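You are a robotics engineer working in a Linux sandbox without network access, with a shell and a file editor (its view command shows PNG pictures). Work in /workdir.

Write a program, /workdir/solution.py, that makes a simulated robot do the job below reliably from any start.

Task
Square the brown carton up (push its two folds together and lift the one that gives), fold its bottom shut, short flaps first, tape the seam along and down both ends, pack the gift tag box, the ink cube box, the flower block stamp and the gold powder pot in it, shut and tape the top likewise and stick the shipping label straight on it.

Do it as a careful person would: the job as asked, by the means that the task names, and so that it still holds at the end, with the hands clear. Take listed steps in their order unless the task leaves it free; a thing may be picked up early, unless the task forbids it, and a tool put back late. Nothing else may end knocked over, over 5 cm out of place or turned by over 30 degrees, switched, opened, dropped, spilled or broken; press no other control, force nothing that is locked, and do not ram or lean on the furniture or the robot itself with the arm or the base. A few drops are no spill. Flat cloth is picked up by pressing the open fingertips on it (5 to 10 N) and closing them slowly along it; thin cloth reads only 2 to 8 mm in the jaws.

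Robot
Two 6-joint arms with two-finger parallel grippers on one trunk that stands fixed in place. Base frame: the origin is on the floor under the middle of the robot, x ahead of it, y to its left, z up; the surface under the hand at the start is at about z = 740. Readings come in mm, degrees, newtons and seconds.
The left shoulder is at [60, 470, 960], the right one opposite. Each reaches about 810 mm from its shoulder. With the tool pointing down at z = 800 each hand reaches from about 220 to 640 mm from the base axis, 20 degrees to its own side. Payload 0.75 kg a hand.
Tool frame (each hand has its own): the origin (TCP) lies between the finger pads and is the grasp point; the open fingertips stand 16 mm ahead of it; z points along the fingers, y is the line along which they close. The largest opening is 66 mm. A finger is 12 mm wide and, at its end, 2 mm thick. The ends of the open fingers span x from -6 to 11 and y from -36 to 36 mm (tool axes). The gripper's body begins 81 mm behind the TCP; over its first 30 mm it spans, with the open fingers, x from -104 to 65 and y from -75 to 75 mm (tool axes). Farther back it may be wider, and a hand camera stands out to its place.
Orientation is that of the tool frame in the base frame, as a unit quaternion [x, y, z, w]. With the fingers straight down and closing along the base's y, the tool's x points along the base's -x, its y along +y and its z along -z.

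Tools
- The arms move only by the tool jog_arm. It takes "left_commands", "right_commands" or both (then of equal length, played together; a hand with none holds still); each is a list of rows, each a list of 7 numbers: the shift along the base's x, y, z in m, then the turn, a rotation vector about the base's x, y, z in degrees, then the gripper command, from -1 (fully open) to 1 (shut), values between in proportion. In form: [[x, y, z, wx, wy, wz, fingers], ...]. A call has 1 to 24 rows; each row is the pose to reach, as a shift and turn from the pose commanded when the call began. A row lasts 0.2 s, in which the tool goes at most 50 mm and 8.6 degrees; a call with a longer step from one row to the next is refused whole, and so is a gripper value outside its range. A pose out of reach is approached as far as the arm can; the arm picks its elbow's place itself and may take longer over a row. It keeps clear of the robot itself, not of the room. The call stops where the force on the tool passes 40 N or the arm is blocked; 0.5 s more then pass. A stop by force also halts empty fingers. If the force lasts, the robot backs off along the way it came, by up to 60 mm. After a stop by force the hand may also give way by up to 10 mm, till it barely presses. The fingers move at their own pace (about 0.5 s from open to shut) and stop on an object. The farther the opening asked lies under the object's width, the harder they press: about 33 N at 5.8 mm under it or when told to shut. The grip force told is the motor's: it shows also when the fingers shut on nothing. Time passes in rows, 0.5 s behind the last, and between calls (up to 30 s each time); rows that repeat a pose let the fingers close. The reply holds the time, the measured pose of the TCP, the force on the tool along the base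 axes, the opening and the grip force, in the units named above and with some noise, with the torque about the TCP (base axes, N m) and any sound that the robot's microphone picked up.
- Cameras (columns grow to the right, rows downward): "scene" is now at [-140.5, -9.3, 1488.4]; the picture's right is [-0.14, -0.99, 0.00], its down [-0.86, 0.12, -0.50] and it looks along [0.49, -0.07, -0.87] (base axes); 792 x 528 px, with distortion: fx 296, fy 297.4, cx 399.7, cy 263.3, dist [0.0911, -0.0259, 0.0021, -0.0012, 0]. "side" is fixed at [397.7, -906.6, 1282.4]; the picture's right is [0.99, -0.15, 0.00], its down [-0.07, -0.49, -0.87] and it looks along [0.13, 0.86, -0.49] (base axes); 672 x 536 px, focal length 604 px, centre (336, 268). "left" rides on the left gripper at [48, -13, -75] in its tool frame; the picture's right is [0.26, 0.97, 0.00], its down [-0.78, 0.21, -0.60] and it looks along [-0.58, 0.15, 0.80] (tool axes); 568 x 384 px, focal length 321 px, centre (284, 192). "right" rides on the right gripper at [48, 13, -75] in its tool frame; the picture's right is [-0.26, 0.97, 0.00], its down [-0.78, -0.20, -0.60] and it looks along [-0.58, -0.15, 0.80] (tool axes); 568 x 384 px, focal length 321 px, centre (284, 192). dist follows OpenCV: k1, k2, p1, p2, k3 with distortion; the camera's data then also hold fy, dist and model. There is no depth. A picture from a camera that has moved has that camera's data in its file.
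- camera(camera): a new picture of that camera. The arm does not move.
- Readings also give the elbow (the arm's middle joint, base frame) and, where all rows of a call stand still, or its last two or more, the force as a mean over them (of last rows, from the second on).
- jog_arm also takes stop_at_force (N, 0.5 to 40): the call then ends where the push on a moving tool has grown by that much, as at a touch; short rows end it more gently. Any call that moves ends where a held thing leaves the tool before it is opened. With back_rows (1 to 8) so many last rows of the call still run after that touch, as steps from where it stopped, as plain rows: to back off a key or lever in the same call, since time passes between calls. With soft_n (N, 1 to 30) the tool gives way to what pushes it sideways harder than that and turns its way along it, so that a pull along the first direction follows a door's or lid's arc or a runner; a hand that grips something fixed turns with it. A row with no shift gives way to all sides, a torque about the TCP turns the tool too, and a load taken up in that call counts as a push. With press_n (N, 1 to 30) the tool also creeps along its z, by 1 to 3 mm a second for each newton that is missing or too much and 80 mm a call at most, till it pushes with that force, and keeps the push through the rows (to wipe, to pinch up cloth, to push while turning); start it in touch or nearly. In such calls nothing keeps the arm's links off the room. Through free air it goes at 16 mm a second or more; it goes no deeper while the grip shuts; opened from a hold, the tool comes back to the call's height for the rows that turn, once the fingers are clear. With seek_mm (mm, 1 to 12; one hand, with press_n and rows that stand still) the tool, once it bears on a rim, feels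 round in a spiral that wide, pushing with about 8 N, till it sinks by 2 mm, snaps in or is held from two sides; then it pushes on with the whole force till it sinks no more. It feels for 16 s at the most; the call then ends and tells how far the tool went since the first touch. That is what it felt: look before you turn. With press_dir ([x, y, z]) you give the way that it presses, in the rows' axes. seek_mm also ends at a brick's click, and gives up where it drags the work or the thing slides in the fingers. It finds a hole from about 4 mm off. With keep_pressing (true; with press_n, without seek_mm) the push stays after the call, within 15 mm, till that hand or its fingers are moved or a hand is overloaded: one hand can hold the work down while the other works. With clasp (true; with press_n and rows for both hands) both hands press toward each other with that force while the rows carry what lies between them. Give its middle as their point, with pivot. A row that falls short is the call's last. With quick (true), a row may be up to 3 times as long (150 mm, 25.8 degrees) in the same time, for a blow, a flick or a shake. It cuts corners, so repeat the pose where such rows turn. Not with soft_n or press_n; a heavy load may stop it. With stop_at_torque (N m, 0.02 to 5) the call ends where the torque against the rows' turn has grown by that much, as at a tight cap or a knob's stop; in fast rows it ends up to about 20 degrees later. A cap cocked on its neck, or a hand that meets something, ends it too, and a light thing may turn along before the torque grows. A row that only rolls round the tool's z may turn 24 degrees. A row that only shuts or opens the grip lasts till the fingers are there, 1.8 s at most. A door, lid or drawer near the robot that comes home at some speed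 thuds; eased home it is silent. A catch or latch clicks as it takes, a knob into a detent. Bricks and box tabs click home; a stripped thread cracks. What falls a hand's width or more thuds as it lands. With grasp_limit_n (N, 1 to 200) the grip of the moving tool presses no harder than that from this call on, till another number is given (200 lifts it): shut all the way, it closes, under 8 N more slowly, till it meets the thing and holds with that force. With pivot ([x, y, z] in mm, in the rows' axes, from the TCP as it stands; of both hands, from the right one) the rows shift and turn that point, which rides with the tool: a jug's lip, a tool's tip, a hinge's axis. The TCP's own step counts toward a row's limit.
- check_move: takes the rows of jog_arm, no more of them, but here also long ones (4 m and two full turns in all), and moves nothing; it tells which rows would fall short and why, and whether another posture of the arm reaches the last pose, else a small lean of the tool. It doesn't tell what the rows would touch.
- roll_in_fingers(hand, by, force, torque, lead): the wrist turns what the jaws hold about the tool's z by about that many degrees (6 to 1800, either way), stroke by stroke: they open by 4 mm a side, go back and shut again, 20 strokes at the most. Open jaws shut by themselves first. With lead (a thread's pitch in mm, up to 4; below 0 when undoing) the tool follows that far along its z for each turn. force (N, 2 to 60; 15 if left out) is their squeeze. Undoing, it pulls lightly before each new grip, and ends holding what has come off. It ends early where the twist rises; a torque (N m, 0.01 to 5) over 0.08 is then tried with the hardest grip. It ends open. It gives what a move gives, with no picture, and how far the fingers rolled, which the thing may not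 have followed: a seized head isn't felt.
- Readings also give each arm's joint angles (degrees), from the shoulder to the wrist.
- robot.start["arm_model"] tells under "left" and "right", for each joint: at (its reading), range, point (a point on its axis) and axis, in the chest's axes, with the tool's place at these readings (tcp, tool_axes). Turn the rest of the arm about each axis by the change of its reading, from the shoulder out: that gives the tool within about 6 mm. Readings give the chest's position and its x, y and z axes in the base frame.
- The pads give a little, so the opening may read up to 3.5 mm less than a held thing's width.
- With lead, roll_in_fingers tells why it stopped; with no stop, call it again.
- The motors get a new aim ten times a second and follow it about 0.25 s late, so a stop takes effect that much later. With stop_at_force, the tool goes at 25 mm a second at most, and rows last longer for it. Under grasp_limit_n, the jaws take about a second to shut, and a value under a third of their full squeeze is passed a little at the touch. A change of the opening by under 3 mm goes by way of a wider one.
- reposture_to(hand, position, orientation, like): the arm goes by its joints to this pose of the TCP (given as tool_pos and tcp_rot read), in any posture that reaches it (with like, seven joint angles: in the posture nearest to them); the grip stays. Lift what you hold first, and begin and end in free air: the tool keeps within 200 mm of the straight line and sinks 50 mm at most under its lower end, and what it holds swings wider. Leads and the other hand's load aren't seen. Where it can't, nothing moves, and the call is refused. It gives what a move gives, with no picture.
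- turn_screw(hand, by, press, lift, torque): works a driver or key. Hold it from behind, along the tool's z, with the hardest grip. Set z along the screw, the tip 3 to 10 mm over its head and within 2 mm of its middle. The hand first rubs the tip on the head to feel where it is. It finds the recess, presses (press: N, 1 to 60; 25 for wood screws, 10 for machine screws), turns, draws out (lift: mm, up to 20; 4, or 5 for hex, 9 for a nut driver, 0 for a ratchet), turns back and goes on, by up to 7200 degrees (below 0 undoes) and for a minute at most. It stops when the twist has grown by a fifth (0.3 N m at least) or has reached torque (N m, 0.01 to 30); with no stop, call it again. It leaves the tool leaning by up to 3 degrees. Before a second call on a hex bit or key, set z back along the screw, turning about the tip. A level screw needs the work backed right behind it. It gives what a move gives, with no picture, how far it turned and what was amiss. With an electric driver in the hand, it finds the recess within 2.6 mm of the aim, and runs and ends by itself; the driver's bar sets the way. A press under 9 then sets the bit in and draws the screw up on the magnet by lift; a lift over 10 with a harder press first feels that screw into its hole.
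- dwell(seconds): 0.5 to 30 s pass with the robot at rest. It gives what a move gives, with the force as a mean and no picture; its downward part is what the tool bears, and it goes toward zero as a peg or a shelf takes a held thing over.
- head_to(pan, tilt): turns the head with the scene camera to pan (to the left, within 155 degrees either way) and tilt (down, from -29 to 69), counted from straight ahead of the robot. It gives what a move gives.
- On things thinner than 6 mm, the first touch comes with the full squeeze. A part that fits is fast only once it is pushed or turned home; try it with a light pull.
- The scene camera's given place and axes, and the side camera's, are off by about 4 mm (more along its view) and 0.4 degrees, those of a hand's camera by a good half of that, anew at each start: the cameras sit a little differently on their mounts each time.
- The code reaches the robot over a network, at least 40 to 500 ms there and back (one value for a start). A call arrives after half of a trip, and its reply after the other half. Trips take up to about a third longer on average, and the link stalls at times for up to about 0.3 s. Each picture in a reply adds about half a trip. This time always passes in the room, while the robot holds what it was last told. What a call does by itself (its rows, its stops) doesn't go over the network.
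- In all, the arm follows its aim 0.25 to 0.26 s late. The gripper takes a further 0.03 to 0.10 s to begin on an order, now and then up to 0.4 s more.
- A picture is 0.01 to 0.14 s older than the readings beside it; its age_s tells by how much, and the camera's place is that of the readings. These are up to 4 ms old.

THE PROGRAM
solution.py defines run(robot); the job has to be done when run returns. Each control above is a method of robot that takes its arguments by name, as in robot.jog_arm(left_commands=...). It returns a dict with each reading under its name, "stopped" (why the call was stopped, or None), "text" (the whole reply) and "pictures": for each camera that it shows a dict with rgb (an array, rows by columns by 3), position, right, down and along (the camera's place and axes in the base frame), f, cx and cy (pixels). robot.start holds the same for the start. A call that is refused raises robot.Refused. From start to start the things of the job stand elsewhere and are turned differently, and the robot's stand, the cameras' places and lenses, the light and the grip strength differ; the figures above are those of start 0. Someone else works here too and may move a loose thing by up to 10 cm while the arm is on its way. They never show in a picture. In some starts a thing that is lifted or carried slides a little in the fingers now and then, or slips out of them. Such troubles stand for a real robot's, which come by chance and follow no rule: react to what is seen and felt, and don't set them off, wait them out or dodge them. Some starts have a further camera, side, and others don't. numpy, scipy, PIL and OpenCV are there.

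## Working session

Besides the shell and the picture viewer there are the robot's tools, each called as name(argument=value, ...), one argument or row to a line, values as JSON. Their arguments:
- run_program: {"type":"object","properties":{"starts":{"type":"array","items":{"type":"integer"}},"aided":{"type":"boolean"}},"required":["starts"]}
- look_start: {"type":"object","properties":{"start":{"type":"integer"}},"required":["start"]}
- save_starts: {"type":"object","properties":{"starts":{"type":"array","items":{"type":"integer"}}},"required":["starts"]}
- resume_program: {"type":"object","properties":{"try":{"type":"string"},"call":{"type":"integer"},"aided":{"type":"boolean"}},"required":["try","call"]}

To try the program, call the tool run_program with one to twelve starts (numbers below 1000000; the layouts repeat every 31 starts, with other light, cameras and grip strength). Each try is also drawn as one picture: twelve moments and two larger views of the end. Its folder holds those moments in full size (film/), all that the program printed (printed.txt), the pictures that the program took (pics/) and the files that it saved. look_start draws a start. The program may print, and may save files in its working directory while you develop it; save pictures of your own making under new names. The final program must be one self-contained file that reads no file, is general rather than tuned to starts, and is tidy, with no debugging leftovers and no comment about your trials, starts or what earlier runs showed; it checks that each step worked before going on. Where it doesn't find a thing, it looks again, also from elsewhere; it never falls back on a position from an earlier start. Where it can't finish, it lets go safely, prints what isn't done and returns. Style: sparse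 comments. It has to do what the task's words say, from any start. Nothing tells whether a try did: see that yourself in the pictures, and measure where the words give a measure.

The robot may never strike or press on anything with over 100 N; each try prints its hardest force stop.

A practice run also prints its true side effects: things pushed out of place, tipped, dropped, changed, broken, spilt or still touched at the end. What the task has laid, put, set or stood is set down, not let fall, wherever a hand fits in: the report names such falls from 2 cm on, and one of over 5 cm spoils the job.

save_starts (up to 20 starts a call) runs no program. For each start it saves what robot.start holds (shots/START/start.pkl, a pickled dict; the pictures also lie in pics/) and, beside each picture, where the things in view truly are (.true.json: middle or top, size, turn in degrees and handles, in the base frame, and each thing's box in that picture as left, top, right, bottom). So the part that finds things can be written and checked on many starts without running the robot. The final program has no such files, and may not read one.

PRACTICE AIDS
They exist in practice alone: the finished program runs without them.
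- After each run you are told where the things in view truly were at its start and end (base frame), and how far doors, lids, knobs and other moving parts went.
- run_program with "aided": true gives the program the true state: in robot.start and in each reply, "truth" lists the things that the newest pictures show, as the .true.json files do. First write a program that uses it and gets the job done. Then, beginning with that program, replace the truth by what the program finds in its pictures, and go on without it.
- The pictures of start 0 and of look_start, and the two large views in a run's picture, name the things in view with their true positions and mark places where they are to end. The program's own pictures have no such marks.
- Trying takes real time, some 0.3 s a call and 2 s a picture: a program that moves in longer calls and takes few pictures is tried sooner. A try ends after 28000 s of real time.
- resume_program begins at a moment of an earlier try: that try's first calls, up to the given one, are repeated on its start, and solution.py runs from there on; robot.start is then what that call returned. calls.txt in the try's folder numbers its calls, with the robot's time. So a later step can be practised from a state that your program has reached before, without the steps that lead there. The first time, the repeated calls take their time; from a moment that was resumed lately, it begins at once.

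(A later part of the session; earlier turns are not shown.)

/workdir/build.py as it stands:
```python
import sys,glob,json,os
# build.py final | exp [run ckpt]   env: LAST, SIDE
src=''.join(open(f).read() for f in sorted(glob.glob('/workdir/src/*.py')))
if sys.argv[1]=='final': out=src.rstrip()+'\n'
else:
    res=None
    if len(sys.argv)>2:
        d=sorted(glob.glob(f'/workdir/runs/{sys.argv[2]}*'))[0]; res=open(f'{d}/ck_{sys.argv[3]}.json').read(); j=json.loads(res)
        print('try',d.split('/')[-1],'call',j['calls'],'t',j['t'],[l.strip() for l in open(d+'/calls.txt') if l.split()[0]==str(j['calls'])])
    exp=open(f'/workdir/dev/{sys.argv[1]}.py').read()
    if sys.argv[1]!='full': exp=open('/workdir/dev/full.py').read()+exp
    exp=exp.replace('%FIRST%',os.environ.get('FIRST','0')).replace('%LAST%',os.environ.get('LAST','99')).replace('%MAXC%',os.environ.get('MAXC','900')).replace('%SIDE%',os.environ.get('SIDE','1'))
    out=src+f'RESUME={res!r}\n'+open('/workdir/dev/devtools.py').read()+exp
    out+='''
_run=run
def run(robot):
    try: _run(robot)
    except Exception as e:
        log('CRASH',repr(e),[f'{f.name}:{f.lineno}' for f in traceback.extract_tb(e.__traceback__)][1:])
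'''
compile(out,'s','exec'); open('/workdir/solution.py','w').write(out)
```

```bash
cd /workdir; cat src/i_tape.py; sed -n '/DONE 4 /,/DONE 5 /p' runs/071_start32/log.txt | cut -c1-400 | grep -v "stops so far"; sed -n '/DONE 7 /,/DONE 8 /p' runs/071_start89/log.txt | cut -c1-260
```

```text
# ---------------------------------------------------------------- taping

TOP = 46 + CARD
# The roller's way: place along the seam, height over the top, the gun's slope, push along the seam and push up.
UP_THE_WALL = ((122, -52, 82, -16, 0), (122, -10, 82, -16, 0), (119, 4, 82, -13, 0), (112, 12, 82, -9, -4), (95, 13, 80, -4, -8))
ALONG = ((-5, 13, 75, -4, -8), (-90, 13, 55, -4, -8))
DOWN_THE_WALL = ((-106, 13, 45, -2, -7), (-116, 8, 38, 0, -6), (-121, -4, 33, 6, -3), (-122, -20, 30, 10, -2), (-122, -44, 30, 10, -2))
CUT = ((-122, -44, 52, 10, -2), (-150, -44, 52, 0, 0), (-155, 60, 60, 0, 0))
WAITING = (175, 60, 82)
WHOLE_WAY = (WAITING,) + UP_THE_WALL + ALONG + DOWN_THE_WALL + CUT


def rolling(s, z, slope, *_):
    """The gun with its roller in the seam's plane, in the carton's frame."""
    R = ry(slope) @ rx(90)
    return Pose(vec(s, 0, TOP + z) - R @ Gun.ROLLER, R)


def on_back_flap(z):
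    return tip_at((0, 58, z), aim(-58, 33))


def hooking(U, s, far):
    """The left hand's tips reach over the carton and pull its front wall, at s, towards its middle."""
    touch = vec(s, -WIDTH - 7, 34)
    end = touch + unit([-s, WIDTH + 7, 0]) * far
    way = (touch + (0, -22, 32), touch + (0, -22, 0), touch, end, end + (0, -20, 0), end + (0, -20, 45))
    return [U @ tip_at(p, aim(-28, 45)) for p in way]


def carry_gun(rig, hold):
    """hold is the hand's pose in the gun's frame."""
    arm, gun = rig["right"], hold.inv()
    arm.load, arm.contact = (0.4, gun(110, 10, 0)), gun(Gun.ROLLER)
    arm.cargo = np.c_[gun(Gun.BALLS[:, :3]), Gun.BALLS[:, 3]]
    arm.hold = hold


def take_gun(rig):
    """Grips the gun's handle close to the roll; the caller lifts it."""
    gun, arm = rig.things["tape gun"], rig["right"]

    def plan():
        options = [Pose((57, 0, -1), ry(-lean) @ aim(180)) for lean in (45, 40, 35, 30)]
        arm.hold = choose(options, lambda hold: [ease(rig, "right", [gun.pose @ hold + EZ * 60, gun.pose @ hold], clear=5,
                                                      without=(gun.name,), width=44)], "to take the tape gun")
        return [arm.hold + EZ * 60, arm.hold]

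    _, grip = close_in(rig, "right", gun, plan, opening(44))
    rig.go("right", grip + EZ * 38)
    rig.settle("right")
    rig.go("right", grip, speed=10)
    rig.jaws("right", SHUT, 4)
    require(14 < arm.width < 28, "the tape gun was not gripped")
    carry_gun(rig, Pose(gun.pose.local(arm.pose.p) * vec(1, 0, 1), arm.hold.R))
    arm.held, gun.home = rig.things.pop("tape gun"), gun.home or gun.pose


def check_hold(rig):
    """The gun may have turned or slid between the pads: its hold is fitted to a picture."""
    arm = rig["right"]
    require(arm.width > 10, "the tape gun slipped out")
    gun, pad = arm.pose @ arm.hold.inv(), Pose(arm.hold.p, np.eye(3))
    part = Part([arm.held.wires_in_hand() - pad.p],
                blocks=[(pad.inv() @ pose, half) for pose, half in arm.held.solids()[:5]])
    edges = Edges(rig.look("scene"), gun(110, 0, 0), 200, None)
    pose, _, quality, _ = match([edges], gun @ pad, [part], 10, 24, gun.R @ rx(90))
    if quality > 0.5:
        slid = pose.p - arm.pose.p
        pose.p = arm.pose.p + slid * ramp(np.linalg.norm(slid), 6, 12)
        carry_gun(rig, pad @ pose.inv() @ arm.pose)


def taping_site(rig):
    """A place for the carton where the right arm is strong enough for the gun."""
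    box, feet, arm = rig.things["carton"], footprints(rig), rig["right"]

    def rate(U):
        yield floor_gap(feet, U, BOX_HALF) / 20
        yield (115 - overhang(rig, U, BOX_HALF)) / 70
        yield ease(rig, "right", [U @ rolling(s, -52, 82) @ arm.hold for s in (145, 122)], arm.load, 12.4, 4)
        yield ease(rig, "right", [U @ rolling(*p) @ arm.hold for p in WHOLE_WAY], arm.load, 13.6, 4)
        yield ease(rig, "left", [U @ over_seam(125), U @ over_seam(53)])
        yield ease(rig, "left", [U @ on_back_flap(85).ahead(-20), U @ on_back_flap(51)])
        yield ease(rig, "left", hooking(U, 0, 85), strain=13.6)
        yield dragging_slant(rig, box.pose, U, 45)[0] / 0.7

    return choose(spots(425, -115, box.pose.p[2], (-35, -45, -25, -55), 100), rate, "to tape the carton")


def drag_to_site(rig):
    box = rig.things["carton"]
    if box.shut():
        rig.go("left", box.pose @ over_seam(125, -12), speed=12)
        box.flaps[BACK, 1] = box.flaps[FRONT, 1] = 45
        track(rig, 21)
    far, angle = box.pose.apart(box.site)
    if far > 15 or angle > 6:
        drag(rig, box.site)


def lay_tape(rig):
    """The left hand holds the flaps down while the gun goes up one end, along the seam and down the other."""
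    box, arm = rig.things["carton"], rig["right"]
    travel(rig, "left", box.pose @ over_seam(125), box.pose @ over_seam(53), grip=OPEN, margin=15)
    U = track(rig, 15).pose
    rig.go("left", U @ over_seam(120))
    rig.settle("left", within=1)
    rig.go("left", U @ over_seam(80), push=-EZ * 5, speed=10)
    U = press_shut(rig, U)

    def roll(*way, **options):
        rig.heard = ""
        rig.move(*[{"right": (U @ rolling(*p) @ arm.hold, None, U.R[:, 0] * p[3] + EZ * p[4])} for p in way], **options)
        return rig.heard

    for deeper in (0, 3, 6):
        check_hold(rig)
        roll((150, 20, 82, 0, 0), (145, -52, 82, 0, 0))
        rig.settle("right")
        roll((125, -52, 82, 0, 0), speed=4)
        if "rip" in roll(*[(s - deeper, z, slope, push - deeper, 0) for s, z, slope, push, _ in UP_THE_WALL[:2]], speed=4):
            break
        roll((150, -10, 82, 0, 0), (*WAITING, 0, 0))
    else:
        raise Failed("the tape did not take")
    roll(*UP_THE_WALL[2:], speed=4)
    roll(ALONG[0], speed=7)
    rig.go("left", rig["left"].target + EZ * 40, speed=10)
    travel(rig, "left", U @ on_back_flap(85).ahead(-20), U @ on_back_flap(51), grip=SHUT, margin=15)
    rig.go("left", U @ on_back_flap(70))
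    rig.go("left", U @ on_back_flap(51), push=-EZ * 18, speed=6)
    roll(ALONG[1], speed=7)
    roll(*DOWN_THE_WALL, speed=4)
    if "snap" not in roll(CUT[0], speed=5, spin=3):
        roll((-122, -44, 62, 10, -2), speed=5, spin=3)
    roll(CUT[1], speed=5)
    roll(CUT[2])
    rig.go("left", rig["left"].target + EZ * 50)
    travel(rig, "right", Pose((480, -340, 900), rz(-20)) @ rolling(0, -TOP, 60) @ arm.hold)


def tape_cover(view, box):
    """Of the lengths of seam in sight, the share that is more orange than the card beside it."""
    r, _, b = cv2.split(view.smooth + 3)
    across = np.arange(-60, 61, 4.0)
    orange = view.sample(np.where(view.brown > 0.8, np.log(r / b), np.nan).astype(np.float32),
                         grid(box.pose + EZ * TOP, np.arange(-95, 96, 10.0), across))
    gain = [np.median(strip) - np.median(card) for row in orange
            for strip, card in [[part[np.isfinite(part)] for part in (row[np.abs(across) < 10], row[np.abs(across) > 36])]]
            if len(strip) > 2 and len(card) > 4]
    return np.mean(np.array(gain) > 0.2) if len(gain) > 8 else 0


def tape_seam(rig):
    box, arm = rig.things["carton"], rig["right"]
    if arm.held is None:
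        take_gun(rig)
        box.site = taping_site(rig)
        rig.go("right", arm.target + EZ * 110, speed=15)
    travel(rig, "right", *[box.site @ rolling(*p) @ arm.hold for p in WHOLE_WAY])
    drag_to_site(rig)
    lay_tape(rig)
    box.taped = tape_cover(rig.look("scene"), track(rig)) > 0.8
    require(box.taped, "the tape does not cover the seam")


def clear_gun_place(rig, gun):
    """The left hand pulls the carton away from where the gun belongs."""
    box = rig.things["carton"]
    home = np.concatenate([(gun.home @ pose)(rectangle(*half[:2], 0, 12)[:, 0]) for pose, half in gun.solids()])
    for _ in range(6):
        U = box.pose
        if floor_gap(home, U, BOX_HALF) > 18:
            return
        goal = unit(U.R.T @ vec(440 - U.p[0], 150, 0))
        strokes = []
        for s in sorted((0, 20, 35, 50, 60), key=lambda s: -unit([-s, WIDTH + 7, 0]) @ goal):
            way = U.R @ unit([-s, WIDTH + 7, 0])
            far = next((d for d in range(0, 85, 5) if floor_gap(home, U + way * d, BOX_HALF) > 34), 85)
            strokes.append((hooking(U, s, far), U + way * far))
        poses, end = choose(strokes, lambda stroke: [1.5 * ease(rig, "left", stroke[0], strain=13.6)], "to pull the carton")
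        travel(rig, "left", *poses, grip=SHUT, margin=12)
        rig.go("left", *poses[1:], speed=10)
        box.pose = end
        track(rig, reach=35)
    raise Failed("the tape gun's place could not be cleared")


def return_gun(rig):
    arm = rig["right"]
    gun = arm.held or rig.things["tape gun"]
    if arm.held is None and (gun.pose.apart(gun.home)[0] > 25 or gun.pose.apart(gun.home)[1] > 12):
        take_gun(rig)
        rig.go("right", arm.target + EZ * 110, speed=15)
    if arm.held is not None:
        clear_gun_place(rig, gun)
        put_down(rig, "right", gun.home, opening(44))
    gun.home = None


[201 497s] DONE 4 tape the bottom real 951
[204 507s]   text: stopped in row 4 (right hand): the force on the tool passed its limit at 40 N (the readings are from after the stop); the commanded pose is now the measured one
[204 507s] FAILED put the gun back a move was stopped: stopped in row 4 (right hand): the force on the tool passed its limit at 40 N (the readings are from after the stop); the commanded pose is now the measured one ['return_gun:2139', 'put_down:1518', 'go:399', 'move:361', 'play:392'] le[-0.3  0.2  0.4] F[-4  4  0] re[-0.1  0.3  0.3] F[4 4 0]
[206 507s] box [ 420. -116.] y-44 s0 [90, 90, 90, 90] err [-16.5 -15.6   0.9] [-1.  1.  1.] true [90, 90, 90, 90] th90
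[215 522s] recover:2522 q0.34 n308 d20 box [ 432. -101.] y-44 s0 [90, 90, 90, 90] err [-2.   0.5  0.1] [ 0. -0.  1.] true [89, 89, 90, 90] th90
[222 539s] DONE 5 put the gun back real 1034
[299 747s] DONE 7 spread the flaps real 1409
[300 747s] pack_goods:2378 gift tag box True [574.5 452. ] 92 d1 true ([568.0, 454.0, 763.0], 93.0)
[300 747s] pack_goods:2378 ink cube box True [642.9 453. ] 92 d2 true ([638.0, 457.0, 761.0], 93.0)
[300 747s] pack_goods:2378 flower block stamp True [497.6 446.5] -87 d1 true ([494.0, 450.0, 761.0], 93.0)
[300 747s] pack_goods:2378 gold powder pot True [426.9 444. ] 8 d2 true ([422.0, 447.0, 768.0], 93.0)
[304 755s] <genexpr>:1502 gift tag box True [572. 453.] 92 d3 true ([568.0, 454.0, 763.0], 93.0)
[312 772s]   text: heard: thud
[312 772s]   text: stopped in row 9 (left hand): the held thing left the tool; the commanded pose is now the measured one
[312 772s] FAILED pack the goods a move was stopped: stopped in row 9 (left hand): the held thing left the tool; the commanded pose is now the measured one ['pack_goods:2383', 'stow:2348', 'travel:932', 'play:392'] le[ 0.  -0.1  0.4] F[ 5 -3  0] re[-0.2  0.2  
[314 772s] box [388.  57.] y-105 s0 [-54, -54, -51, -45] err [ 2.7 -2.6 -0.3] [-0.  0. -1.] true [-52, -52, -48, -47] th90
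[323 788s] recover:2522 q0.65 n302 d1 box [389.  57.] y-105 s0 [-54, -54, -51, -45]
[324 788s] <genexpr>:1474 gift tag box True [637.6 230.6] 87 d108 true ([636.0, 237.0, 755.0], 90.0)
[325 788s] pack_goods:2378 gift tag box True [637.6 230.6] 87 d0 true ([636.0, 237.0, 755.0], 90.0)
[325 788s] pack_goods:2378 ink cube box True [642.9 454.9] 92 d2 true ([638.0, 457.0, 761.0], 93.0)
[325 788s] pack_goods:2378 flower block stamp True [497.6 448.4] -85 d2 true ([494.0, 450.0, 761.0], 93.0)
[325 788s] pack_goods:2378 gold powder pot True [425.9 443.4] 6 d1 true ([422.0, 447.0, 768.0], 93.0)
[325 788s] choose to grip the gift tag box 0.6
[330 799s] <genexpr>:1502 gift tag box True [636.6 231.5] 91 d1 true ([636.0, 237.0, 755.0], 90.0)
[339 814s] stow:2349 q0.68 n256 d0 box [389.  57.] y-105 s0 [-54, -54, -51, -45] err [ 3.2 -2.7 -0.3] [-0.  0. -1.] true [-52, '?', -48, -47] th90
[344 824s] pack_goods:2378 ink cube box True [642.9 454.9] 92 d0 true ([638.0, 457.0, 761.0], 93.0)
[344 824s] pack_goods:2378 flower block stamp True [497.6 448.4] -87 d0 true ([494.0, 450.0, 761.0], 93.0)
[344 824s] pack_goods:2378 gold powder pot True [425.9 443.4] 6 d0 true ([422.0, 447.0, 768.0], 93.0)
[348 834s] <genexpr>:1502 ink cube box True [641.9 454.9] 92 d1 true ([638.0, 457.0, 761.0], 93.0)
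[356 852s] stow:2349 q0.62 n246 d6 box [394.  54.] y-106 s0 [-54, -54, -51, -45] err [ 2.7 -2.1 -0.3] [ 0. -0. -1.] true ['?', -52, -48, -47] th90
[363 863s] pack_goods:2378 flower block stamp True [497.5 446.9] -86 d2 true ([494.0, 450.0, 761.0], 93.0)
[363 863s] pack_goods:2378 gold powder pot True [425.9 443.4] 6 d0 true ([422.0, 447.0, 768.0], 93.0)
[366 868s] <genexpr>:1502 flower block stamp True [498.5 450.3] -91 d4 true ([494.0, 450.0, 761.0], 93.0)
[376 889s] stow:2349 q0.63 n251 d0 box [394.  54.] y-106 s0 [-54, -54, -51, -45] err [ 3.2 -2.1 -0.3] [ 0. -0. -1.] true ['?', -52, -48, -47] th90
[383 900s] pack_goods:2378 gold powder pot True [424.4 442.9] 4 d2 true ([422.0, 447.0, 768.0], 93.0)
[387 907s] <genexpr>:1502 gold powder pot True [425.9 443.8] 10 d2 true ([422.0, 447.0, 768.0], 93.0)
[397 928s] stow:2349 q0.61 n261 d3 box [396.  53.] y-104 s0 [-54, -54, -51, -45] err [ 3.3 -3.2 -0.2] [-0.  0. -1.] true [-52, -52, -48, -47] th90
[403 939s] DONE 8 pack the goods real 1734
```

```bash
cd /workdir; cat src/b_view.py src/d_match.py src/e_carton.py
```

```text
# ---------------------------------------------------------------- pictures

MAT_COLOUR = vec(88, 133, 112)


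def ramp(x, low, high):
    return np.clip((x - low) / (high - low), 0, 1)


class View:
    """A picture with its camera."""

    def __init__(self, picture, tint=None):
        self.rgb = np.asarray(picture["rgb"])
        u, _, v = np.linalg.svd(np.column_stack([picture["right"], picture["down"], picture["along"]]))
        self.pose = Pose(picture["position"], u @ v)
        self.focal = vec(picture["f"], picture.get("fy", picture["f"]))
        self.centre = vec(picture["cx"], picture["cy"]) - 0.5
        self.lens = np.array(picture.get("dist", np.zeros(5)), float)
        self.prepare(tint)

    def prepare(self, tint):
        """Evens out the camera's brightness and colour cast; without a tint, by the mat's green."""
        self.smooth = cv2.GaussianBlur(self.rgb.astype(np.float32), (0, 0), 0.7)
        r, g, b = cv2.split(self.smooth)
        mat = (g > 1.2 * r + 3) & (g < 1.9 * r) & (g > b) & (g > 35)
        if tint is None and mat.sum() > 1500:
            tint = MAT_COLOUR / np.median(self.smooth[mat], axis=0)
        self.tint = tint
        if tint is not None:
            self.smooth *= tint.astype(np.float32)
        r, g, b = cv2.split(self.smooth)
        self.green = ramp((g - r) / (g + r + 12), 0.04, 0.14) * (1 - self.colour("teal"))
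        self.brown = ramp((r - b) / (r + b + 12), 0.03, 0.12)

    def colour(self, name):
        """How much each pixel has a colour, from 0 to 1."""
        if name.startswith("not "):
            return 1 - self.colour(name[4:])
        if " or " in name:
            return np.maximum(*map(self.colour, name.split(" or ", 1)))
        r, g, b = cv2.split(self.smooth + 6)
        most, least = np.maximum(np.maximum(r, g), b), np.minimum(np.minimum(r, g), b)
        return {"green": lambda: self.green, "brown": lambda: self.brown,
                "white": lambda: ramp(least, 105, 140) * ramp(least / most, 0.72, 0.84),
                "dark": lambda: 1 - ramp(most, 85, 135), "light": lambda: ramp(most, 115, 160),
                "teal": lambda: ramp(g / r, 1.12, 1.3) * np.maximum(ramp(b / g, 0.87, 0.93), ramp(g / r, 1.7, 2)),
                "purple": lambda: ramp(np.minimum(r, b) / g, 1.02, 1.12),
                "orange": lambda: ramp(r / b, 2.0, 2.6) * ramp(r, 50, 80)}[name]()

    def project(self, P):
        q = self.pose.local(P)
        depth = np.maximum(q[..., 2], 1e-3)
        x, y = np.clip(q[..., 0] / depth, -1.8, 1.8), np.clip(q[..., 1] / depth, -1.8, 1.8)
        k1, k2, p1, p2, k3 = self.lens
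        r = x * x + y * y
        gain = 1 + r * (k1 + r * (k2 + r * k3))
        bent = [x * gain + 2 * p1 * x * y + p2 * (r + 2 * x * x), y * gain + p1 * (r + 2 * y * y) + 2 * p2 * x * y]
        return np.stack(bent, -1) * self.focal + self.centre

    def local_rays(self, uv):
        uv = np.asarray(uv, float)
        if not uv.size:
            return np.zeros((0, 3))
        flat = cv2.undistortPoints(((uv - self.centre) / self.focal).reshape(-1, 1, 2), np.eye(3), self.lens)
        return np.concatenate([flat.reshape(uv.shape), np.ones(uv.shape[:-1] + (1,))], -1)

    def hit(self, uv, z):
        """Where the pixels' rays meet the height z."""
        d = self.local_rays(uv) @ self.pose.R.T
        return self.pose.p + d * ((z - self.pose.p[2]) / d[..., 2])[..., None]

    def sample(self, image, P):
        """The image's values at a 2-D array of points; NaN outside."""
        uv = self.project(P).astype(np.float32)
        return cv2.remap(image, uv[..., 0], uv[..., 1], cv2.INTER_LINEAR, borderValue=(np.nan,) * 3)


def grid(plane, xs, ys):
    X, Y = np.meshgrid(xs, ys, indexing="ij")
    return plane(np.stack([X, Y, np.zeros_like(X)], -1))


def blobs(mask, least):
    """The pixel lists (row, column) of the mask's regions, largest first."""
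    count, labels, stats, _ = cv2.connectedComponentsWithStats(mask.astype(np.uint8), connectivity=4)
    order = sorted(range(1, count), key=lambda i: -stats[i, cv2.CC_STAT_AREA])
    return [np.argwhere(labels == i) for i in order if stats[i, cv2.CC_STAT_AREA] >= least]


def disc(size):
    return cv2.getStructuringElement(cv2.MORPH_ELLIPSE, (size, size))


# ---------------------------------------------------------------- calibration on the cutting mat

MAT = vec(180, 220)


def mat_marks(kind):
    """Points on the mat's rim or grid lines, and the lines' normals."""
    points, normals = [], []
    for axis in (0, 1):
        across, along = np.eye(3)[axis], np.eye(3)[1 - axis]
        if kind == "rim":
            places, step = (-MAT[axis], MAT[axis]), 4.0
        else:
            pitch = 50 if kind == "heavy" else 10
            places, step = [c for c in range(10 - int(MAT[axis]), int(MAT[axis]), 10) if c % pitch == 0], 10.0
        for c in places:
            for t in np.arange(15 - MAT[1 - axis], MAT[1 - axis] - 14, step):
                points.append(across * c + along * t)
                normals.append(across * (np.sign(c) if kind == "rim" else 1))
    return np.array(points), np.array(normals)


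MAT_MARKS = {kind: mat_marks(kind) for kind in ("rim", "heavy", "thin")}


def find_marks(view, kind, reach):
    """With the view's pose in the mat's frame: rays to the marks found, their lines and pixels per mm."""
    P, N = MAT_MARKS[kind]
    uv = view.project(P)
    seen = (view.pose.local(P)[:, 2] > 30) & (uv > -40).all(1) & (uv < np.add(view.rgb.shape[1::-1], 40)).all(1)
    if not seen.any():
        return np.zeros((0, 3)), np.zeros((0, 3)), np.zeros((0, 3)), np.zeros(0)
    P, N = P[seen], N[seen]
    T = np.cross(N, EZ)
    half, step = max(3, round(3 * view.pose.p[2] / view.focal[0])), 0.5 if reach > 5 else 0.25
    t, k = np.arange(-reach - half, reach + half + 0.01, step), int(half / step)
    X = P[:, None] + N[:, None] * t[None, :, None]
    green = view.sample(view.green - view.brown, X)
    if kind == "rim":
        total = np.cumsum(np.nan_to_num(green), 1)
        score = (2 * total[:, k:-k] - total[:, :-2 * k] - total[:, 2 * k:]) / (2 * k)
        found = score.max(1) > 0.62
        slope = np.nan_to_num(np.gradient(view.sample(view.smooth[..., 0] - view.smooth[..., 1], X), axis=1))
        weight = np.clip(slope[:, k:-k], 0, None) ** 2
    else:
        light = np.log(1 + sum(view.sample(view.smooth[..., 1], X + T[:, None] * s) for s in (-2.5, 0, 2.5)))
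        score = np.nan_to_num(light[:, k:-k] - np.maximum(light[:, :-2 * k], light[:, 2 * k:]), nan=-1)
        score[~((green[:, :-2 * k] > 0.3) & (green[:, 2 * k:] > 0.3))] = -1
        found = score.max(1) > (0.12 if kind == "heavy" else 0.035)
        weight = np.clip(score - 0.5 * score.max(1, keepdims=True), 0, None)
    weight = weight * (np.abs(np.arange(score.shape[1]) - score.argmax(1)[:, None]) <= 0.7 * k)
    Q = P + N * ((weight * t[k:-k]).sum(1) / (weight.sum(1) + 1e-9))[:, None]
    uv = view.project(Q)
    a, b = view.project(Q + T) - uv, view.project(Q + N) - uv
    scale = np.abs(a[:, 0] * b[:, 1] - a[:, 1] * b[:, 0]) / (np.linalg.norm(a, axis=1) + 1e-9)
    if kind == "thin":
        found &= scale > 0.6
    return view.local_rays(uv[found]), P[found], N[found], scale[found]


def mark_errors(camera, marks):
    rays, P, N, scale = marks
    d = rays @ camera.R.T
    return ((camera.p - d * (camera.p[2] / d[:, 2])[:, None] - P) * N).sum(1) * scale


def nudge(x):
    return Pose(x[:3], turn(x[3:6]))


def regrid(view):
    """Moves a view by whole cells of the mat's fine grid to where the rim and the heavy lines agree best."""
    def support(pose):
        moved = copy.copy(view)
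        moved.pose = pose
        return sum((np.abs(mark_errors(pose, find_marks(moved, kind, 4))) < 1).sum() for kind in ("rim", "heavy"))

    for axis in (EX, EY):
        view.pose = max((view.pose + axis * d for d in (0, 10, -10, 20, -20, 30, -30)), key=support)


def align(view, stages):
    """Moves a view, in the mat's frame, onto the mat's marks, coarse to fine. Returns those that fit."""
    start, x = view.pose, np.zeros(6)
    for kinds, tolerance, (mm, degrees) in stages:
        marks = [np.concatenate(part) for part in zip(*[find_marks(view, *kind) for kind in kinds])]
        if len(marks[0]) < 30:
            return None
        x, e, _ = gauss_newton(lambda x: np.r_[mark_errors(start @ nudge(x), marks), x[:3] / mm, x[3:] / degrees],
                               x, 8, np.r_[np.full(len(marks[0]), tolerance), np.full(6, 1e3)])
        view.pose = start @ nudge(x)
    good = np.abs(e[:-6]) < 0.6
    return [part[good] for part in marks] if good.sum() >= 100 and np.median(np.abs(e[:-6])) < 0.25 else None


SCENE_STAGES = [([("rim", 25)], 3, (1, 0.2)), ([("rim", 10)], 1, (2, 0.3)), ([("rim", 5)], 0.5, (8, 0.8))]
HAND_STAGES = [([("rim", 35)], 4, (0.7, 0.2)), ([("rim", 12)], 1.5, (0.7, 0.2)),
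               ([("rim", 8), ("heavy", 8)], 1.5, (10, 3)), ([("rim", 5), ("heavy", 5)], 1.5, (10, 3)),
               ([("rim", 3), ("thin", 3)], 0.5, (30, 10)), ([("rim", 3), ("thin", 2)], 0.5, (30, 10))]


def register(view, mat):
    """The mat's marks in a picture, and the camera's pose in the mat's frame."""
    view = copy.copy(view)
    view.pose = mat.inv() @ view.pose
    if view.name == "scene":
        return align(view, SCENE_STAGES), view.pose
    align(view, HAND_STAGES[:-1])
    regrid(view)
    return align(view, HAND_STAGES[-3:]), view.pose


def find_mat(view):
    """The mat's frame: the place where a green rectangle of its size has the best rim."""
    xs, ys = np.arange(100, 850, 4.0), np.arange(-500, 600, 4.0)
    green = np.nan_to_num(view.sample(view.green - view.brown, grid(Pose(EZ * TABLE, np.eye(3)), xs, ys)))
    X, Y = np.meshgrid(np.arange(-260, 261, 4.0), np.arange(-280, 281, 4.0), indexing="ij")
    best = (0, None)
    for yaw in np.arange(-12, 12.1, 1.5):
        out = np.maximum(np.abs(X * cos(yaw) + Y * sin(yaw)) - MAT[0], np.abs(Y * cos(yaw) - X * sin(yaw)) - MAT[1])
        kernel = (-np.sign(out) * (np.abs(out) < 16)).astype(np.float32)
        score = cv2.filter2D(green, -1, kernel / np.abs(kernel).sum(), borderType=cv2.BORDER_CONSTANT)
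        i, j = np.unravel_index(score.argmax(), score.shape)
        if score[i, j] > best[0]:
            best = (score[i, j], Pose((xs[i], ys[j], TABLE), rz(yaw)))
    return best[1] if best[0] > 0.2 else None


class Calibration:
    """The mat's place, each arm's joint offsets, base and camera, and the head, fitted to all pictures at once."""

    SPREAD = np.r_[10, 10, 1.5, np.tile(np.repeat([1.5, 1.5, 2.2, 0.35, 2, 0.25], 3), 2), 3, 3, 5, [0.3] * 3]

    def __init__(self, rig, scene, mat):
        self.rig, self.scene, self.mat = rig, scene.pose, mat
        self.shots, self.x = [], np.zeros(len(self.SPREAD))

    def add(self, view):
        marks, camera = register(view, self.rig.mat)
        if marks is None:
            return False
        _, _, covariance = gauss_newton(lambda x: mark_errors(camera @ nudge(x), marks) / 0.5, np.zeros(6), 1)
        floor = np.diag(np.r_[[0.4] * 3, [0.09] * 3] ** 2) * (0.04 if view.name == "scene" else 1)
        shot = {"name": view.name, "camera": camera, "weight": np.linalg.cholesky(np.linalg.inv(covariance + floor)).T}
        if view.name != "scene":
            arm = self.rig[view.name]
            shot["q"] = arm.q - arm.offset
            shot["on_tool"] = forward(view.name, arm.q_read).inv() @ arm.read @ view.on_tool
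        self.shots.append(shot)
        self.fit()
        return True

    def unpack(self, x):
        arms = {h: (offset, WORLD.turned(turn(base[3:]), SHOULDER[h]) + base[:3], nudge(mount))
                for h, (offset, base, mount) in zip(HANDS, x[3:-6].reshape(2, 3, 6))}
        return Pose(self.mat.p + vec(x[0], x[1], 0), rz(x[2]) @ self.mat.R), arms, nudge(x[-6:])

    def errors(self, x):
        mat, arms, head = self.unpack(x)
        out = []
        for shot in self.shots:
            name = shot["name"]
            if name == "scene":
                camera = self.scene @ head
            else:
                offset, base, mount = arms[name]
                camera = base @ forward(name, shot["q"] + offset) @ shot["on_tool"] @ mount
            miss = (mat @ shot["camera"]).inv() @ camera
            out.append(shot["weight"] @ np.r_[miss.p, np.degrees(cv2.Rodrigues(miss.R)[0].ravel())])
        return np.array(out)

    def fit(self):
        robust = np.r_[np.full(6 * len(self.shots), 3.0), np.full(len(self.x), 1e3)]
        self.x = gauss_newton(lambda x: np.r_[self.errors(x).ravel(), x / self.SPREAD], self.x, 3, robust)[0]
        self.rig.mat, arms, self.rig.head = self.unpack(self.x)
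        for h in HANDS:
            self.rig[h].offset, self.rig[h].base, self.rig[h].mount = arms[h]

    def count(self, name):
        fits = np.linalg.norm(self.errors(self.x), axis=1) < 8
        return sum(ok and shot["name"] == name for ok, shot in zip(fits, self.shots))


def rest_pose(hand):
    return Pose((330, -SIDE[hand] * 520, 1060), aim(0))


def survey_pose(hand, spot, yaw, pitch, roll, distance):
    """The tool pose whose camera sees spot between the fingers; angles as for the right hand."""
    s = SIDE[hand]
    R = aim(s * yaw, pitch, s * roll)
    return Pose(spot - R @ (unit([-0.4, -0.1 * s, 0.9]) * distance + vec(48, 13 * s, -75)), R)


SURVEY = [((-130, -170), 20, 95, 0, 330), ((-130, -170), 50, 80, 100, 300), ((130, -170), 30, 80, -90, 310),
          ((-110, 150), 65, 55, 150, 330), ((130, -170), 80, 30, 160, 300), ((-130, -170), 100, 55, 80, 280),
          ((-130, -170), 0, 60, -110, 290), ((130, 150), 45, 60, 0, 380), ((130, -170), 40, 75, 20, 300),
          ((-130, -170), 60, 60, -150, 300)]


def calibrate(rig):
    rig.move({h: rest_pose(h) for h in HANDS}, speed=45)
    for pan, tilt in ((2, 50), (-10, 45), (15, 55)):
        rig.call("head_to", pan=pan, tilt=tilt)
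        scene = rig.look("scene")
        rig.mat = find_mat(scene)
        if rig.mat is not None:
            fit = Calibration(rig, scene, rig.mat)
            if fit.add(scene):
                break
    else:
        raise Failed("the cutting mat was not found")
    for hand in HANDS:
        for (x, y), *angles in SURVEY:
            pose = survey_pose(hand, rig.mat(x, SIDE[hand] * y, 0), *angles)
            if fit.count(hand) < 7 and inverse(hand, rig[hand].base.inv() @ pose) is not None:
                rig.swing(hand, pose)
                fit.add(rig.look(hand))
        rig.swing(hand, rest_pose(hand))
        if fit.count(hand) < 3:
            raise Failed(f"the {hand} arm could not be calibrated")
    return fit


# ---------------------------------------------------------------- fitting wire models to pictures

DIRECTIONS = 12


def wire(*corners, step=9.0):
    """Short pieces of line along a run of corners, as pairs of points."""
    pieces = []
    for a, b in zip(np.array(corners, float), np.array(corners[1:], float)):
        count = max(1, round(np.linalg.norm(b - a) / step))
        middles = a + (b - a) * ((np.arange(count) + 0.5) / count)[:, None]
        pieces.append(np.stack([middles, middles + unit(b - a)], 1))
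    return np.concatenate(pieces)


def rectangle(x, y, z, step=9.0):
    return wire((-x, -y, z), (x, -y, z), (x, y, z), (-x, y, z), (-x, -y, z), step=step)


def circle(x, y, z, radius):
    return wire(*[(x + radius * cos(a), y + radius * sin(a), z) for a in range(0, 361, 15)], step=99)


def hidden(P, eye, blocks):
    """Whether a block stands between the points and the eye."""
    out = np.zeros(P.shape[:-1], bool)
    for pose, half in blocks:
        start = pose.local(P)
        ray = pose.local(eye) - start + 1e-6
        ray /= np.linalg.norm(ray, axis=-1, keepdims=True)
        a, b = (half - 1.5 - start) / ray, (1.5 - half - start) / ray
        out |= np.maximum(np.minimum(a, b).max(-1), 5) < np.maximum(a, b).min(-1)
    return out


class Edges:
    """How far each pixel round a place is from an edge of each direction; NaN where an arm is in the way."""

    def __init__(self, view, middle, radius, near):
        self.view = view
        depth = max(view.pose.local(middle)[2], 60)
        self.zoom = 2 if view.focal[0] / depth < 0.7 else 1
        span = radius * view.focal[0] / depth * 1.3
        size = np.array(view.rgb.shape[1::-1])
        self.corner = np.clip(view.project(middle) - span, 0, size - 16).astype(int)
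        (x0, y0), (x1, y1) = self.corner, np.clip(view.project(middle) + span, self.corner + 16, size).astype(int)

        def part(image):
            return cv2.resize(image[y0:y1, x0:x1].astype(np.float32), None, fx=self.zoom, fy=self.zoom,
                              interpolation=cv2.INTER_CUBIC)

        colour = np.clip(part(view.smooth), 0, None)
        light = cv2.GaussianBlur(np.log(colour + 80), (0, 0), 1.1)
        dx, dy = (cv2.Sobel(light, -1, *order) * self.zoom * 180 for order in ((1, 0), (0, 1)))
        edge = cv2.Canny(dx.astype(np.int16), dy.astype(np.int16), 22, 33, L2gradient=True) > 0
        strong = np.hypot(dx, dy).max(2) > 60
        angle = np.degrees(np.arctan2(2 * (dx * dy).sum(2), (dx * dx - dy * dy).sum(2))) / 2
        grey = (colour.max(2) < 95) & (colour.max(2) < 1.22 * colour.min(2) + 3)
        arm = cv2.morphologyEx(grey.astype(np.uint8), cv2.MORPH_OPEN, disc(3 * self.zoom + 1))
        arm = cv2.dilate(arm, disc(4 * self.zoom + 1)) > 0
        arm &= near != "white"
        if near is not None:
            edge &= cv2.dilate((part(view.colour(near)) > 0.5).astype(np.uint8), disc(2 * self.zoom + 3)) > 0
        maps = [[cv2.distanceTransform((~(chosen & ~arm & (np.abs(wrap(angle - k * 180 / DIRECTIONS, 180)) < 15)))
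                                       .astype(np.uint8), cv2.DIST_L2, 3) for k in range(DIRECTIONS)]
                for chosen in (edge & strong, edge)]
        self.maps = np.where(arm[..., None], np.nan, np.minimum(np.moveaxis(maps, 0, -1), 1000))
        self.maps[:, [0, -1]] = self.maps[:, :, [0, -1]] = np.nan

    def pixels(self, P):
        return (self.view.project(P) - self.corner + 0.5) * self.zoom

    def misses(self, pieces, shifts, plane):
        """For each shift of the pieces in a plane, their distances in mm to edges that run as they do."""
        P = pieces[:, 0]
        uv = self.pixels(P)
        run = self.pixels(pieces[:, 1]) - uv
        direction = np.round(np.arctan2(run[:, 0], -run[:, 1]) * DIRECTIONS / np.pi).astype(int) % DIRECTIONS
        slope = np.array([self.pixels(P + 8 * e) - self.pixels(P - 8 * e) for e in plane.T[:2]], np.float32) / 16
        height, width = self.maps.shape[1:3]
        u = np.clip(uv[:, 0].astype(np.float32) + shifts @ slope[..., 0], 0, width - 1).astype(np.int32)
        v = np.clip(uv[:, 1].astype(np.float32) + shifts @ slope[..., 1], 0, height - 1).astype(np.int32)
        scale = np.maximum(self.view.pose.local(P)[:, 2], 30) / self.view.focal[0] / self.zoom
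        return self.maps[direction, v, u] * scale.astype(np.float32)[:, None]


class Part:
    """A piece of a model in one or more shapes, each with its wires' weights and its cost."""

    def __init__(self, shapes, weights=1.0, costs=0.0, blocks=()):
        self.shapes, self.blocks = np.array(shapes), blocks
        self.weights = np.broadcast_to(weights, self.shapes.shape[:2])
        self.costs = np.broadcast_to(costs, len(self.shapes))


def match(edges, pose, parts, reach, swing, plane=WORLD.R):
    """Slides and turns a model in a plane till it lies on the edges.

    Returns its pose, each part's shape, the share of the wires in sight that are matched, and their number."""
    step, start = max(reach / 10, 2.5), pose
    radius = max(np.linalg.norm(part.shapes, axis=-1).max() for part in parts) * 0.7
    while True:
        tolerance = 1.2 * step + 2.2
        offsets = np.arange(-(reach // step), reach // step + 1) * step
        shifts = np.array([(x, y) for x in offsets for y in offsets if np.hypot(x, y) <= reach * 1.15], np.float32)
        turn_step = np.degrees(step / radius) * 1.2
        best = None
        seen = [[part.weights * ~hidden(part.shapes[:, :, 0], pose.local(e.view.pose.p), part.blocks)
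                 for part in parts] for e in edges]
        for angle in np.arange(-(swing // turn_step), swing // turn_step + 1) * turn_step:
            trial = Pose(pose.p, plane @ rz(angle) @ plane.T @ pose.R)
            total = -np.linalg.norm(shifts + (pose.p - start.p) @ plane[:, :2], axis=1) * 0.01
            choices = []
            for i, part in enumerate(parts):
                hits, count = np.zeros((2, len(shifts), len(part.shapes)))
                for e, weights in zip(edges, seen):
                    which = np.nonzero(weights[i])
                    miss = e.misses(trial(part.shapes[which]), shifts, plane)
                    spread = (np.eye(len(part.shapes))[which[0]] * weights[i][which][:, None]).astype(np.float32)
                    near = np.fmax(1 - (miss / tolerance) ** 2, 0)
                    hits += np.maximum(near[..., 0], near[..., 1] * 0.6) @ spread
                    count += (miss[..., 0] >= 0) @ spread
                score = hits - 0.3 * count - part.costs
                total = total + score.max(1)
                choices.append((score.argmax(1), hits, count))
            k = total.argmax()
            if best is None or total[k] > best[0]:
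                best = (total[k], trial + plane[:, :2] @ shifts[k], [c[k] for c, _, _ in choices],
                        sum(h[k, c[k]] for c, h, _ in choices), sum(n[k, c[k]] for c, _, n in choices))
        _, pose, shapes, hits, count = best
        if step < 1:
            return pose, shapes, hits / (count + 1), count
        reach, swing, step = 1.6 * step, 1.6 * turn_step, step / 2.6


def search(view, z, pattern, yaws, near, reach):
    """The best place at height z for a pattern: regions, each with the colour it has or, with "not", lacks."""
    offsets = np.arange(-(reach // 3) - 60, reach // 3 + 61) * 3.0
    points = grid(Pose((near[0], near[1], z), np.eye(3)), offsets, offsets)
    X, Y = np.meshgrid(*[np.arange(-180, 181, 3.0)] * 2, indexing="ij")
    within = np.hypot(*np.meshgrid(offsets, offsets)) <= reach
    maps, best = {}, (-1, None)
    for yaw in yaws:
        score = within * 1.0
        for colour, region in pattern(X * cos(yaw) + Y * sin(yaw), Y * cos(yaw) - X * sin(yaw)):
            if colour not in maps:
                maps[colour] = np.nan_to_num(view.sample(view.colour(colour), points))
            rim = 60 - np.abs(np.argwhere(region) - 60).max()
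            kernel = (region / region.sum())[rim:121 - rim, rim:121 - rim]
            score = score * np.clip(cv2.filter2D(maps[colour], -1, kernel), 0, 1)
        i, j = np.unravel_index(score.argmax(), score.shape)
        if score[i, j] > best[0]:
            best = (score[i, j], Pose(points[i, j], rz(yaw)))
    return best


# ---------------------------------------------------------------- the carton's shape

LENGTH, WIDTH, CARD, FLAP = 105.0, 75.0, 3.5, 75.0
SHORT, LONG = ((1, 0), (-1, 0)), ((0, 1), (0, -1))


def hinge_of(n):
    """Half the box's size along the wall's normal n, the hinge's height and half the flap's width."""
    return (LENGTH, 42.0, WIDTH - 3) if n[0] else (WIDTH, 46.0, LENGTH - 3)


class Carton:
    """The squared carton. Its frame has x along the seam and z towards the end being worked on."""

    locked, taped, site, expected = False, False, None, ()

    def __init__(self, pose, shear=0):
        self.pose, self.shear = pose, shear
        self.flaps = {(n, end): 0.0 for n in SHORT + LONG for end in (1, -1)}

    def leanings(self):
        """The carton may lean a little more or less until folded flaps hold it square."""
        out = [copy.copy(self) for _ in range(1 if self.locked else 3)]
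        for box, more in zip(out, (0, -4, 4)):
            box.shear += more
        return out

    @staticmethod
    def hinge(n, angle, end=1):
        """A flap's frame on its hinge: x runs out along the flap, z out of its outer face."""
        half, height, _ = hinge_of(n)
        out, up = vec(*n, 0), EZ * end
        along, normal = up * cos(angle) - out * sin(angle), out * cos(angle) + up * sin(angle)
        return Pose(out * half + up * height, np.column_stack([along, np.cross(normal, along), normal]))

    def flap(self, n, angle):
        return self.pose @ self.hinge(n, angle)

    def plates(self):
        walls = {n: block(self.hinge(n, 0), (-2 * hinge_of(n)[1], -hinge_of(n)[2] - 5, 0),
                          (0, hinge_of(n)[2] + 5, CARD)) for n in SHORT + LONG}
        flaps = {(n, end): block(self.hinge(n, angle, end), (0, -hinge_of(n)[2], 0), (FLAP, hinge_of(n)[2], CARD))
                 for (n, end), angle in self.flaps.items()}
        return {**walls, **flaps}

    def blocks(self):
        return [(self.pose @ pose, half) for pose, half in self.plates().values()]

    def shut(self, end=1):
        return min(self.flaps[n, end] for n in LONG) > 80

    def set_shut(self):
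        self.flaps.update({(n, 1): 90.0 for n in SHORT + LONG})

    def fit(self, views, reach, swing, loose):
        """Fits the pose and, within loose degrees, the flaps at the worked end. Returns the fitted copy."""
        plates = self.plates()
        x, y, z = LENGTH + CARD - 1, WIDTH + CARD - 1, CARD / 2
        corners = np.concatenate([wire((a, b, -44), (a, b, 44)) for a in (-x, x) for b in (-y, y)])
        skew = np.eye(3) + np.outer(EY, EX) * sin(self.shear)
        parts, angles = [Part([corners @ skew], blocks=plates.values())], {}
        for (n, end), angle in self.flaps.items():
            half = hinge_of(n)[2]
            sides = np.concatenate([wire((0, s * half, z), (FLAP, s * half, z)) for s in (1, -1)])
            rim, fold = (wire((r, half, z), (r, -half, z)) for r in (FLAP, 0))
            off = np.arange(-(loose // 3), loose // 3 + 1) * 3.0 if end > 0 else np.zeros(1)
            off = off[(off <= 0) | (angle + off <= 93)]
            angles[n, end] = angle + off
            shown = [(not (self.shut(end) and n[0]), not (self.shut(end) and a > 80), min(1, abs(a) / 40))
                     for a in angle + off]
            parts.append(Part([self.hinge(n, a, end)(np.r_[sides, rim, fold]) @ skew for a in angle + off],
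                              np.repeat(shown, (len(sides), len(rim), len(fold)), axis=1),
                              3 * (off / (loose + 1)) ** 2, [b for key, b in plates.items() if key != (n, end)]))
        edges = [Edges(v, self.pose.p, 190 + reach, "brown") for v in views]
        pose, shapes, quality, count = match(edges, self.pose, parts, reach, swing)
        fitted = copy.copy(self)
        fitted.pose = pose
        fitted.flaps = {key: angles[key][k] for key, k in zip(self.flaps, shapes[1:])}
        return fitted, quality, count
```

```bash
cd /workdir; python3 build.py final; python3 - <<'EOF'
import ast,re,collections
s=open('solution.py').read(); t=ast.parse(s)
words=collections.Counter(re.findall(r'[A-Za-z_]\w*',s))
for n in ast.walk(t):
    if isinstance(n,(ast.FunctionDef,ast.ClassDef)) and words[n.name]<2: print('unused def',n.name)
    if isinstance(n,ast.FunctionDef):
        used={m.id for m in ast.walk(n) if isinstance(m,ast.Name) and isinstance(m.ctx,ast.Load)}
        for a in n.args.args+n.args.kwonlyargs:
            if a.arg not in used and a.arg!='self': print('unused arg',n.name,a.arg)
        for m in ast.walk(n):
            if isinstance(m,ast.Name) and isinstance(m.ctx,ast.Store) and m.id not in used and m.id!='_': print('unused var',n.name,m.id)
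loads={m.id for m in ast.walk(t) if isinstance(m,ast.Name) and isinstance(m.ctx,ast.Load)}|{m.attr for m in ast.walk(t) if isinstance(m,ast.Attribute) and isinstance(m.ctx,ast.Load)}
for m in ast.walk(t):
    if isinstance(m,ast.Name) and isinstance(m.ctx,ast.Store) and m.id not in loads and m.id!='_': print('unused name',m.id)
    if isinstance(m,ast.Attribute) and isinstance(m.ctx,ast.Store) and m.attr not in loads: print('unused attr',m.attr)
print([(i+1,len(l)) for i,l in enumerate(s.splitlines()) if len(l)>120])
EOF
MAXC=800 SIDE=0 python3 build.py full
```

```text
unused def __call__
unused def __matmul__
unused def __add__
unused def __sub__
unused def __getitem__
unused def hit
unused arg find near
unused arg find reach
unused attr force
[(916, 127), (1537, 122), (1611, 122), (1618, 130), (1720, 139), (1783, 124), (1946, 129), (1948, 135), (1986, 122), (2063, 123), (2091, 123), (2123, 124), (2237, 128), (2242, 123), (2312, 124), (2397, 130)]
```

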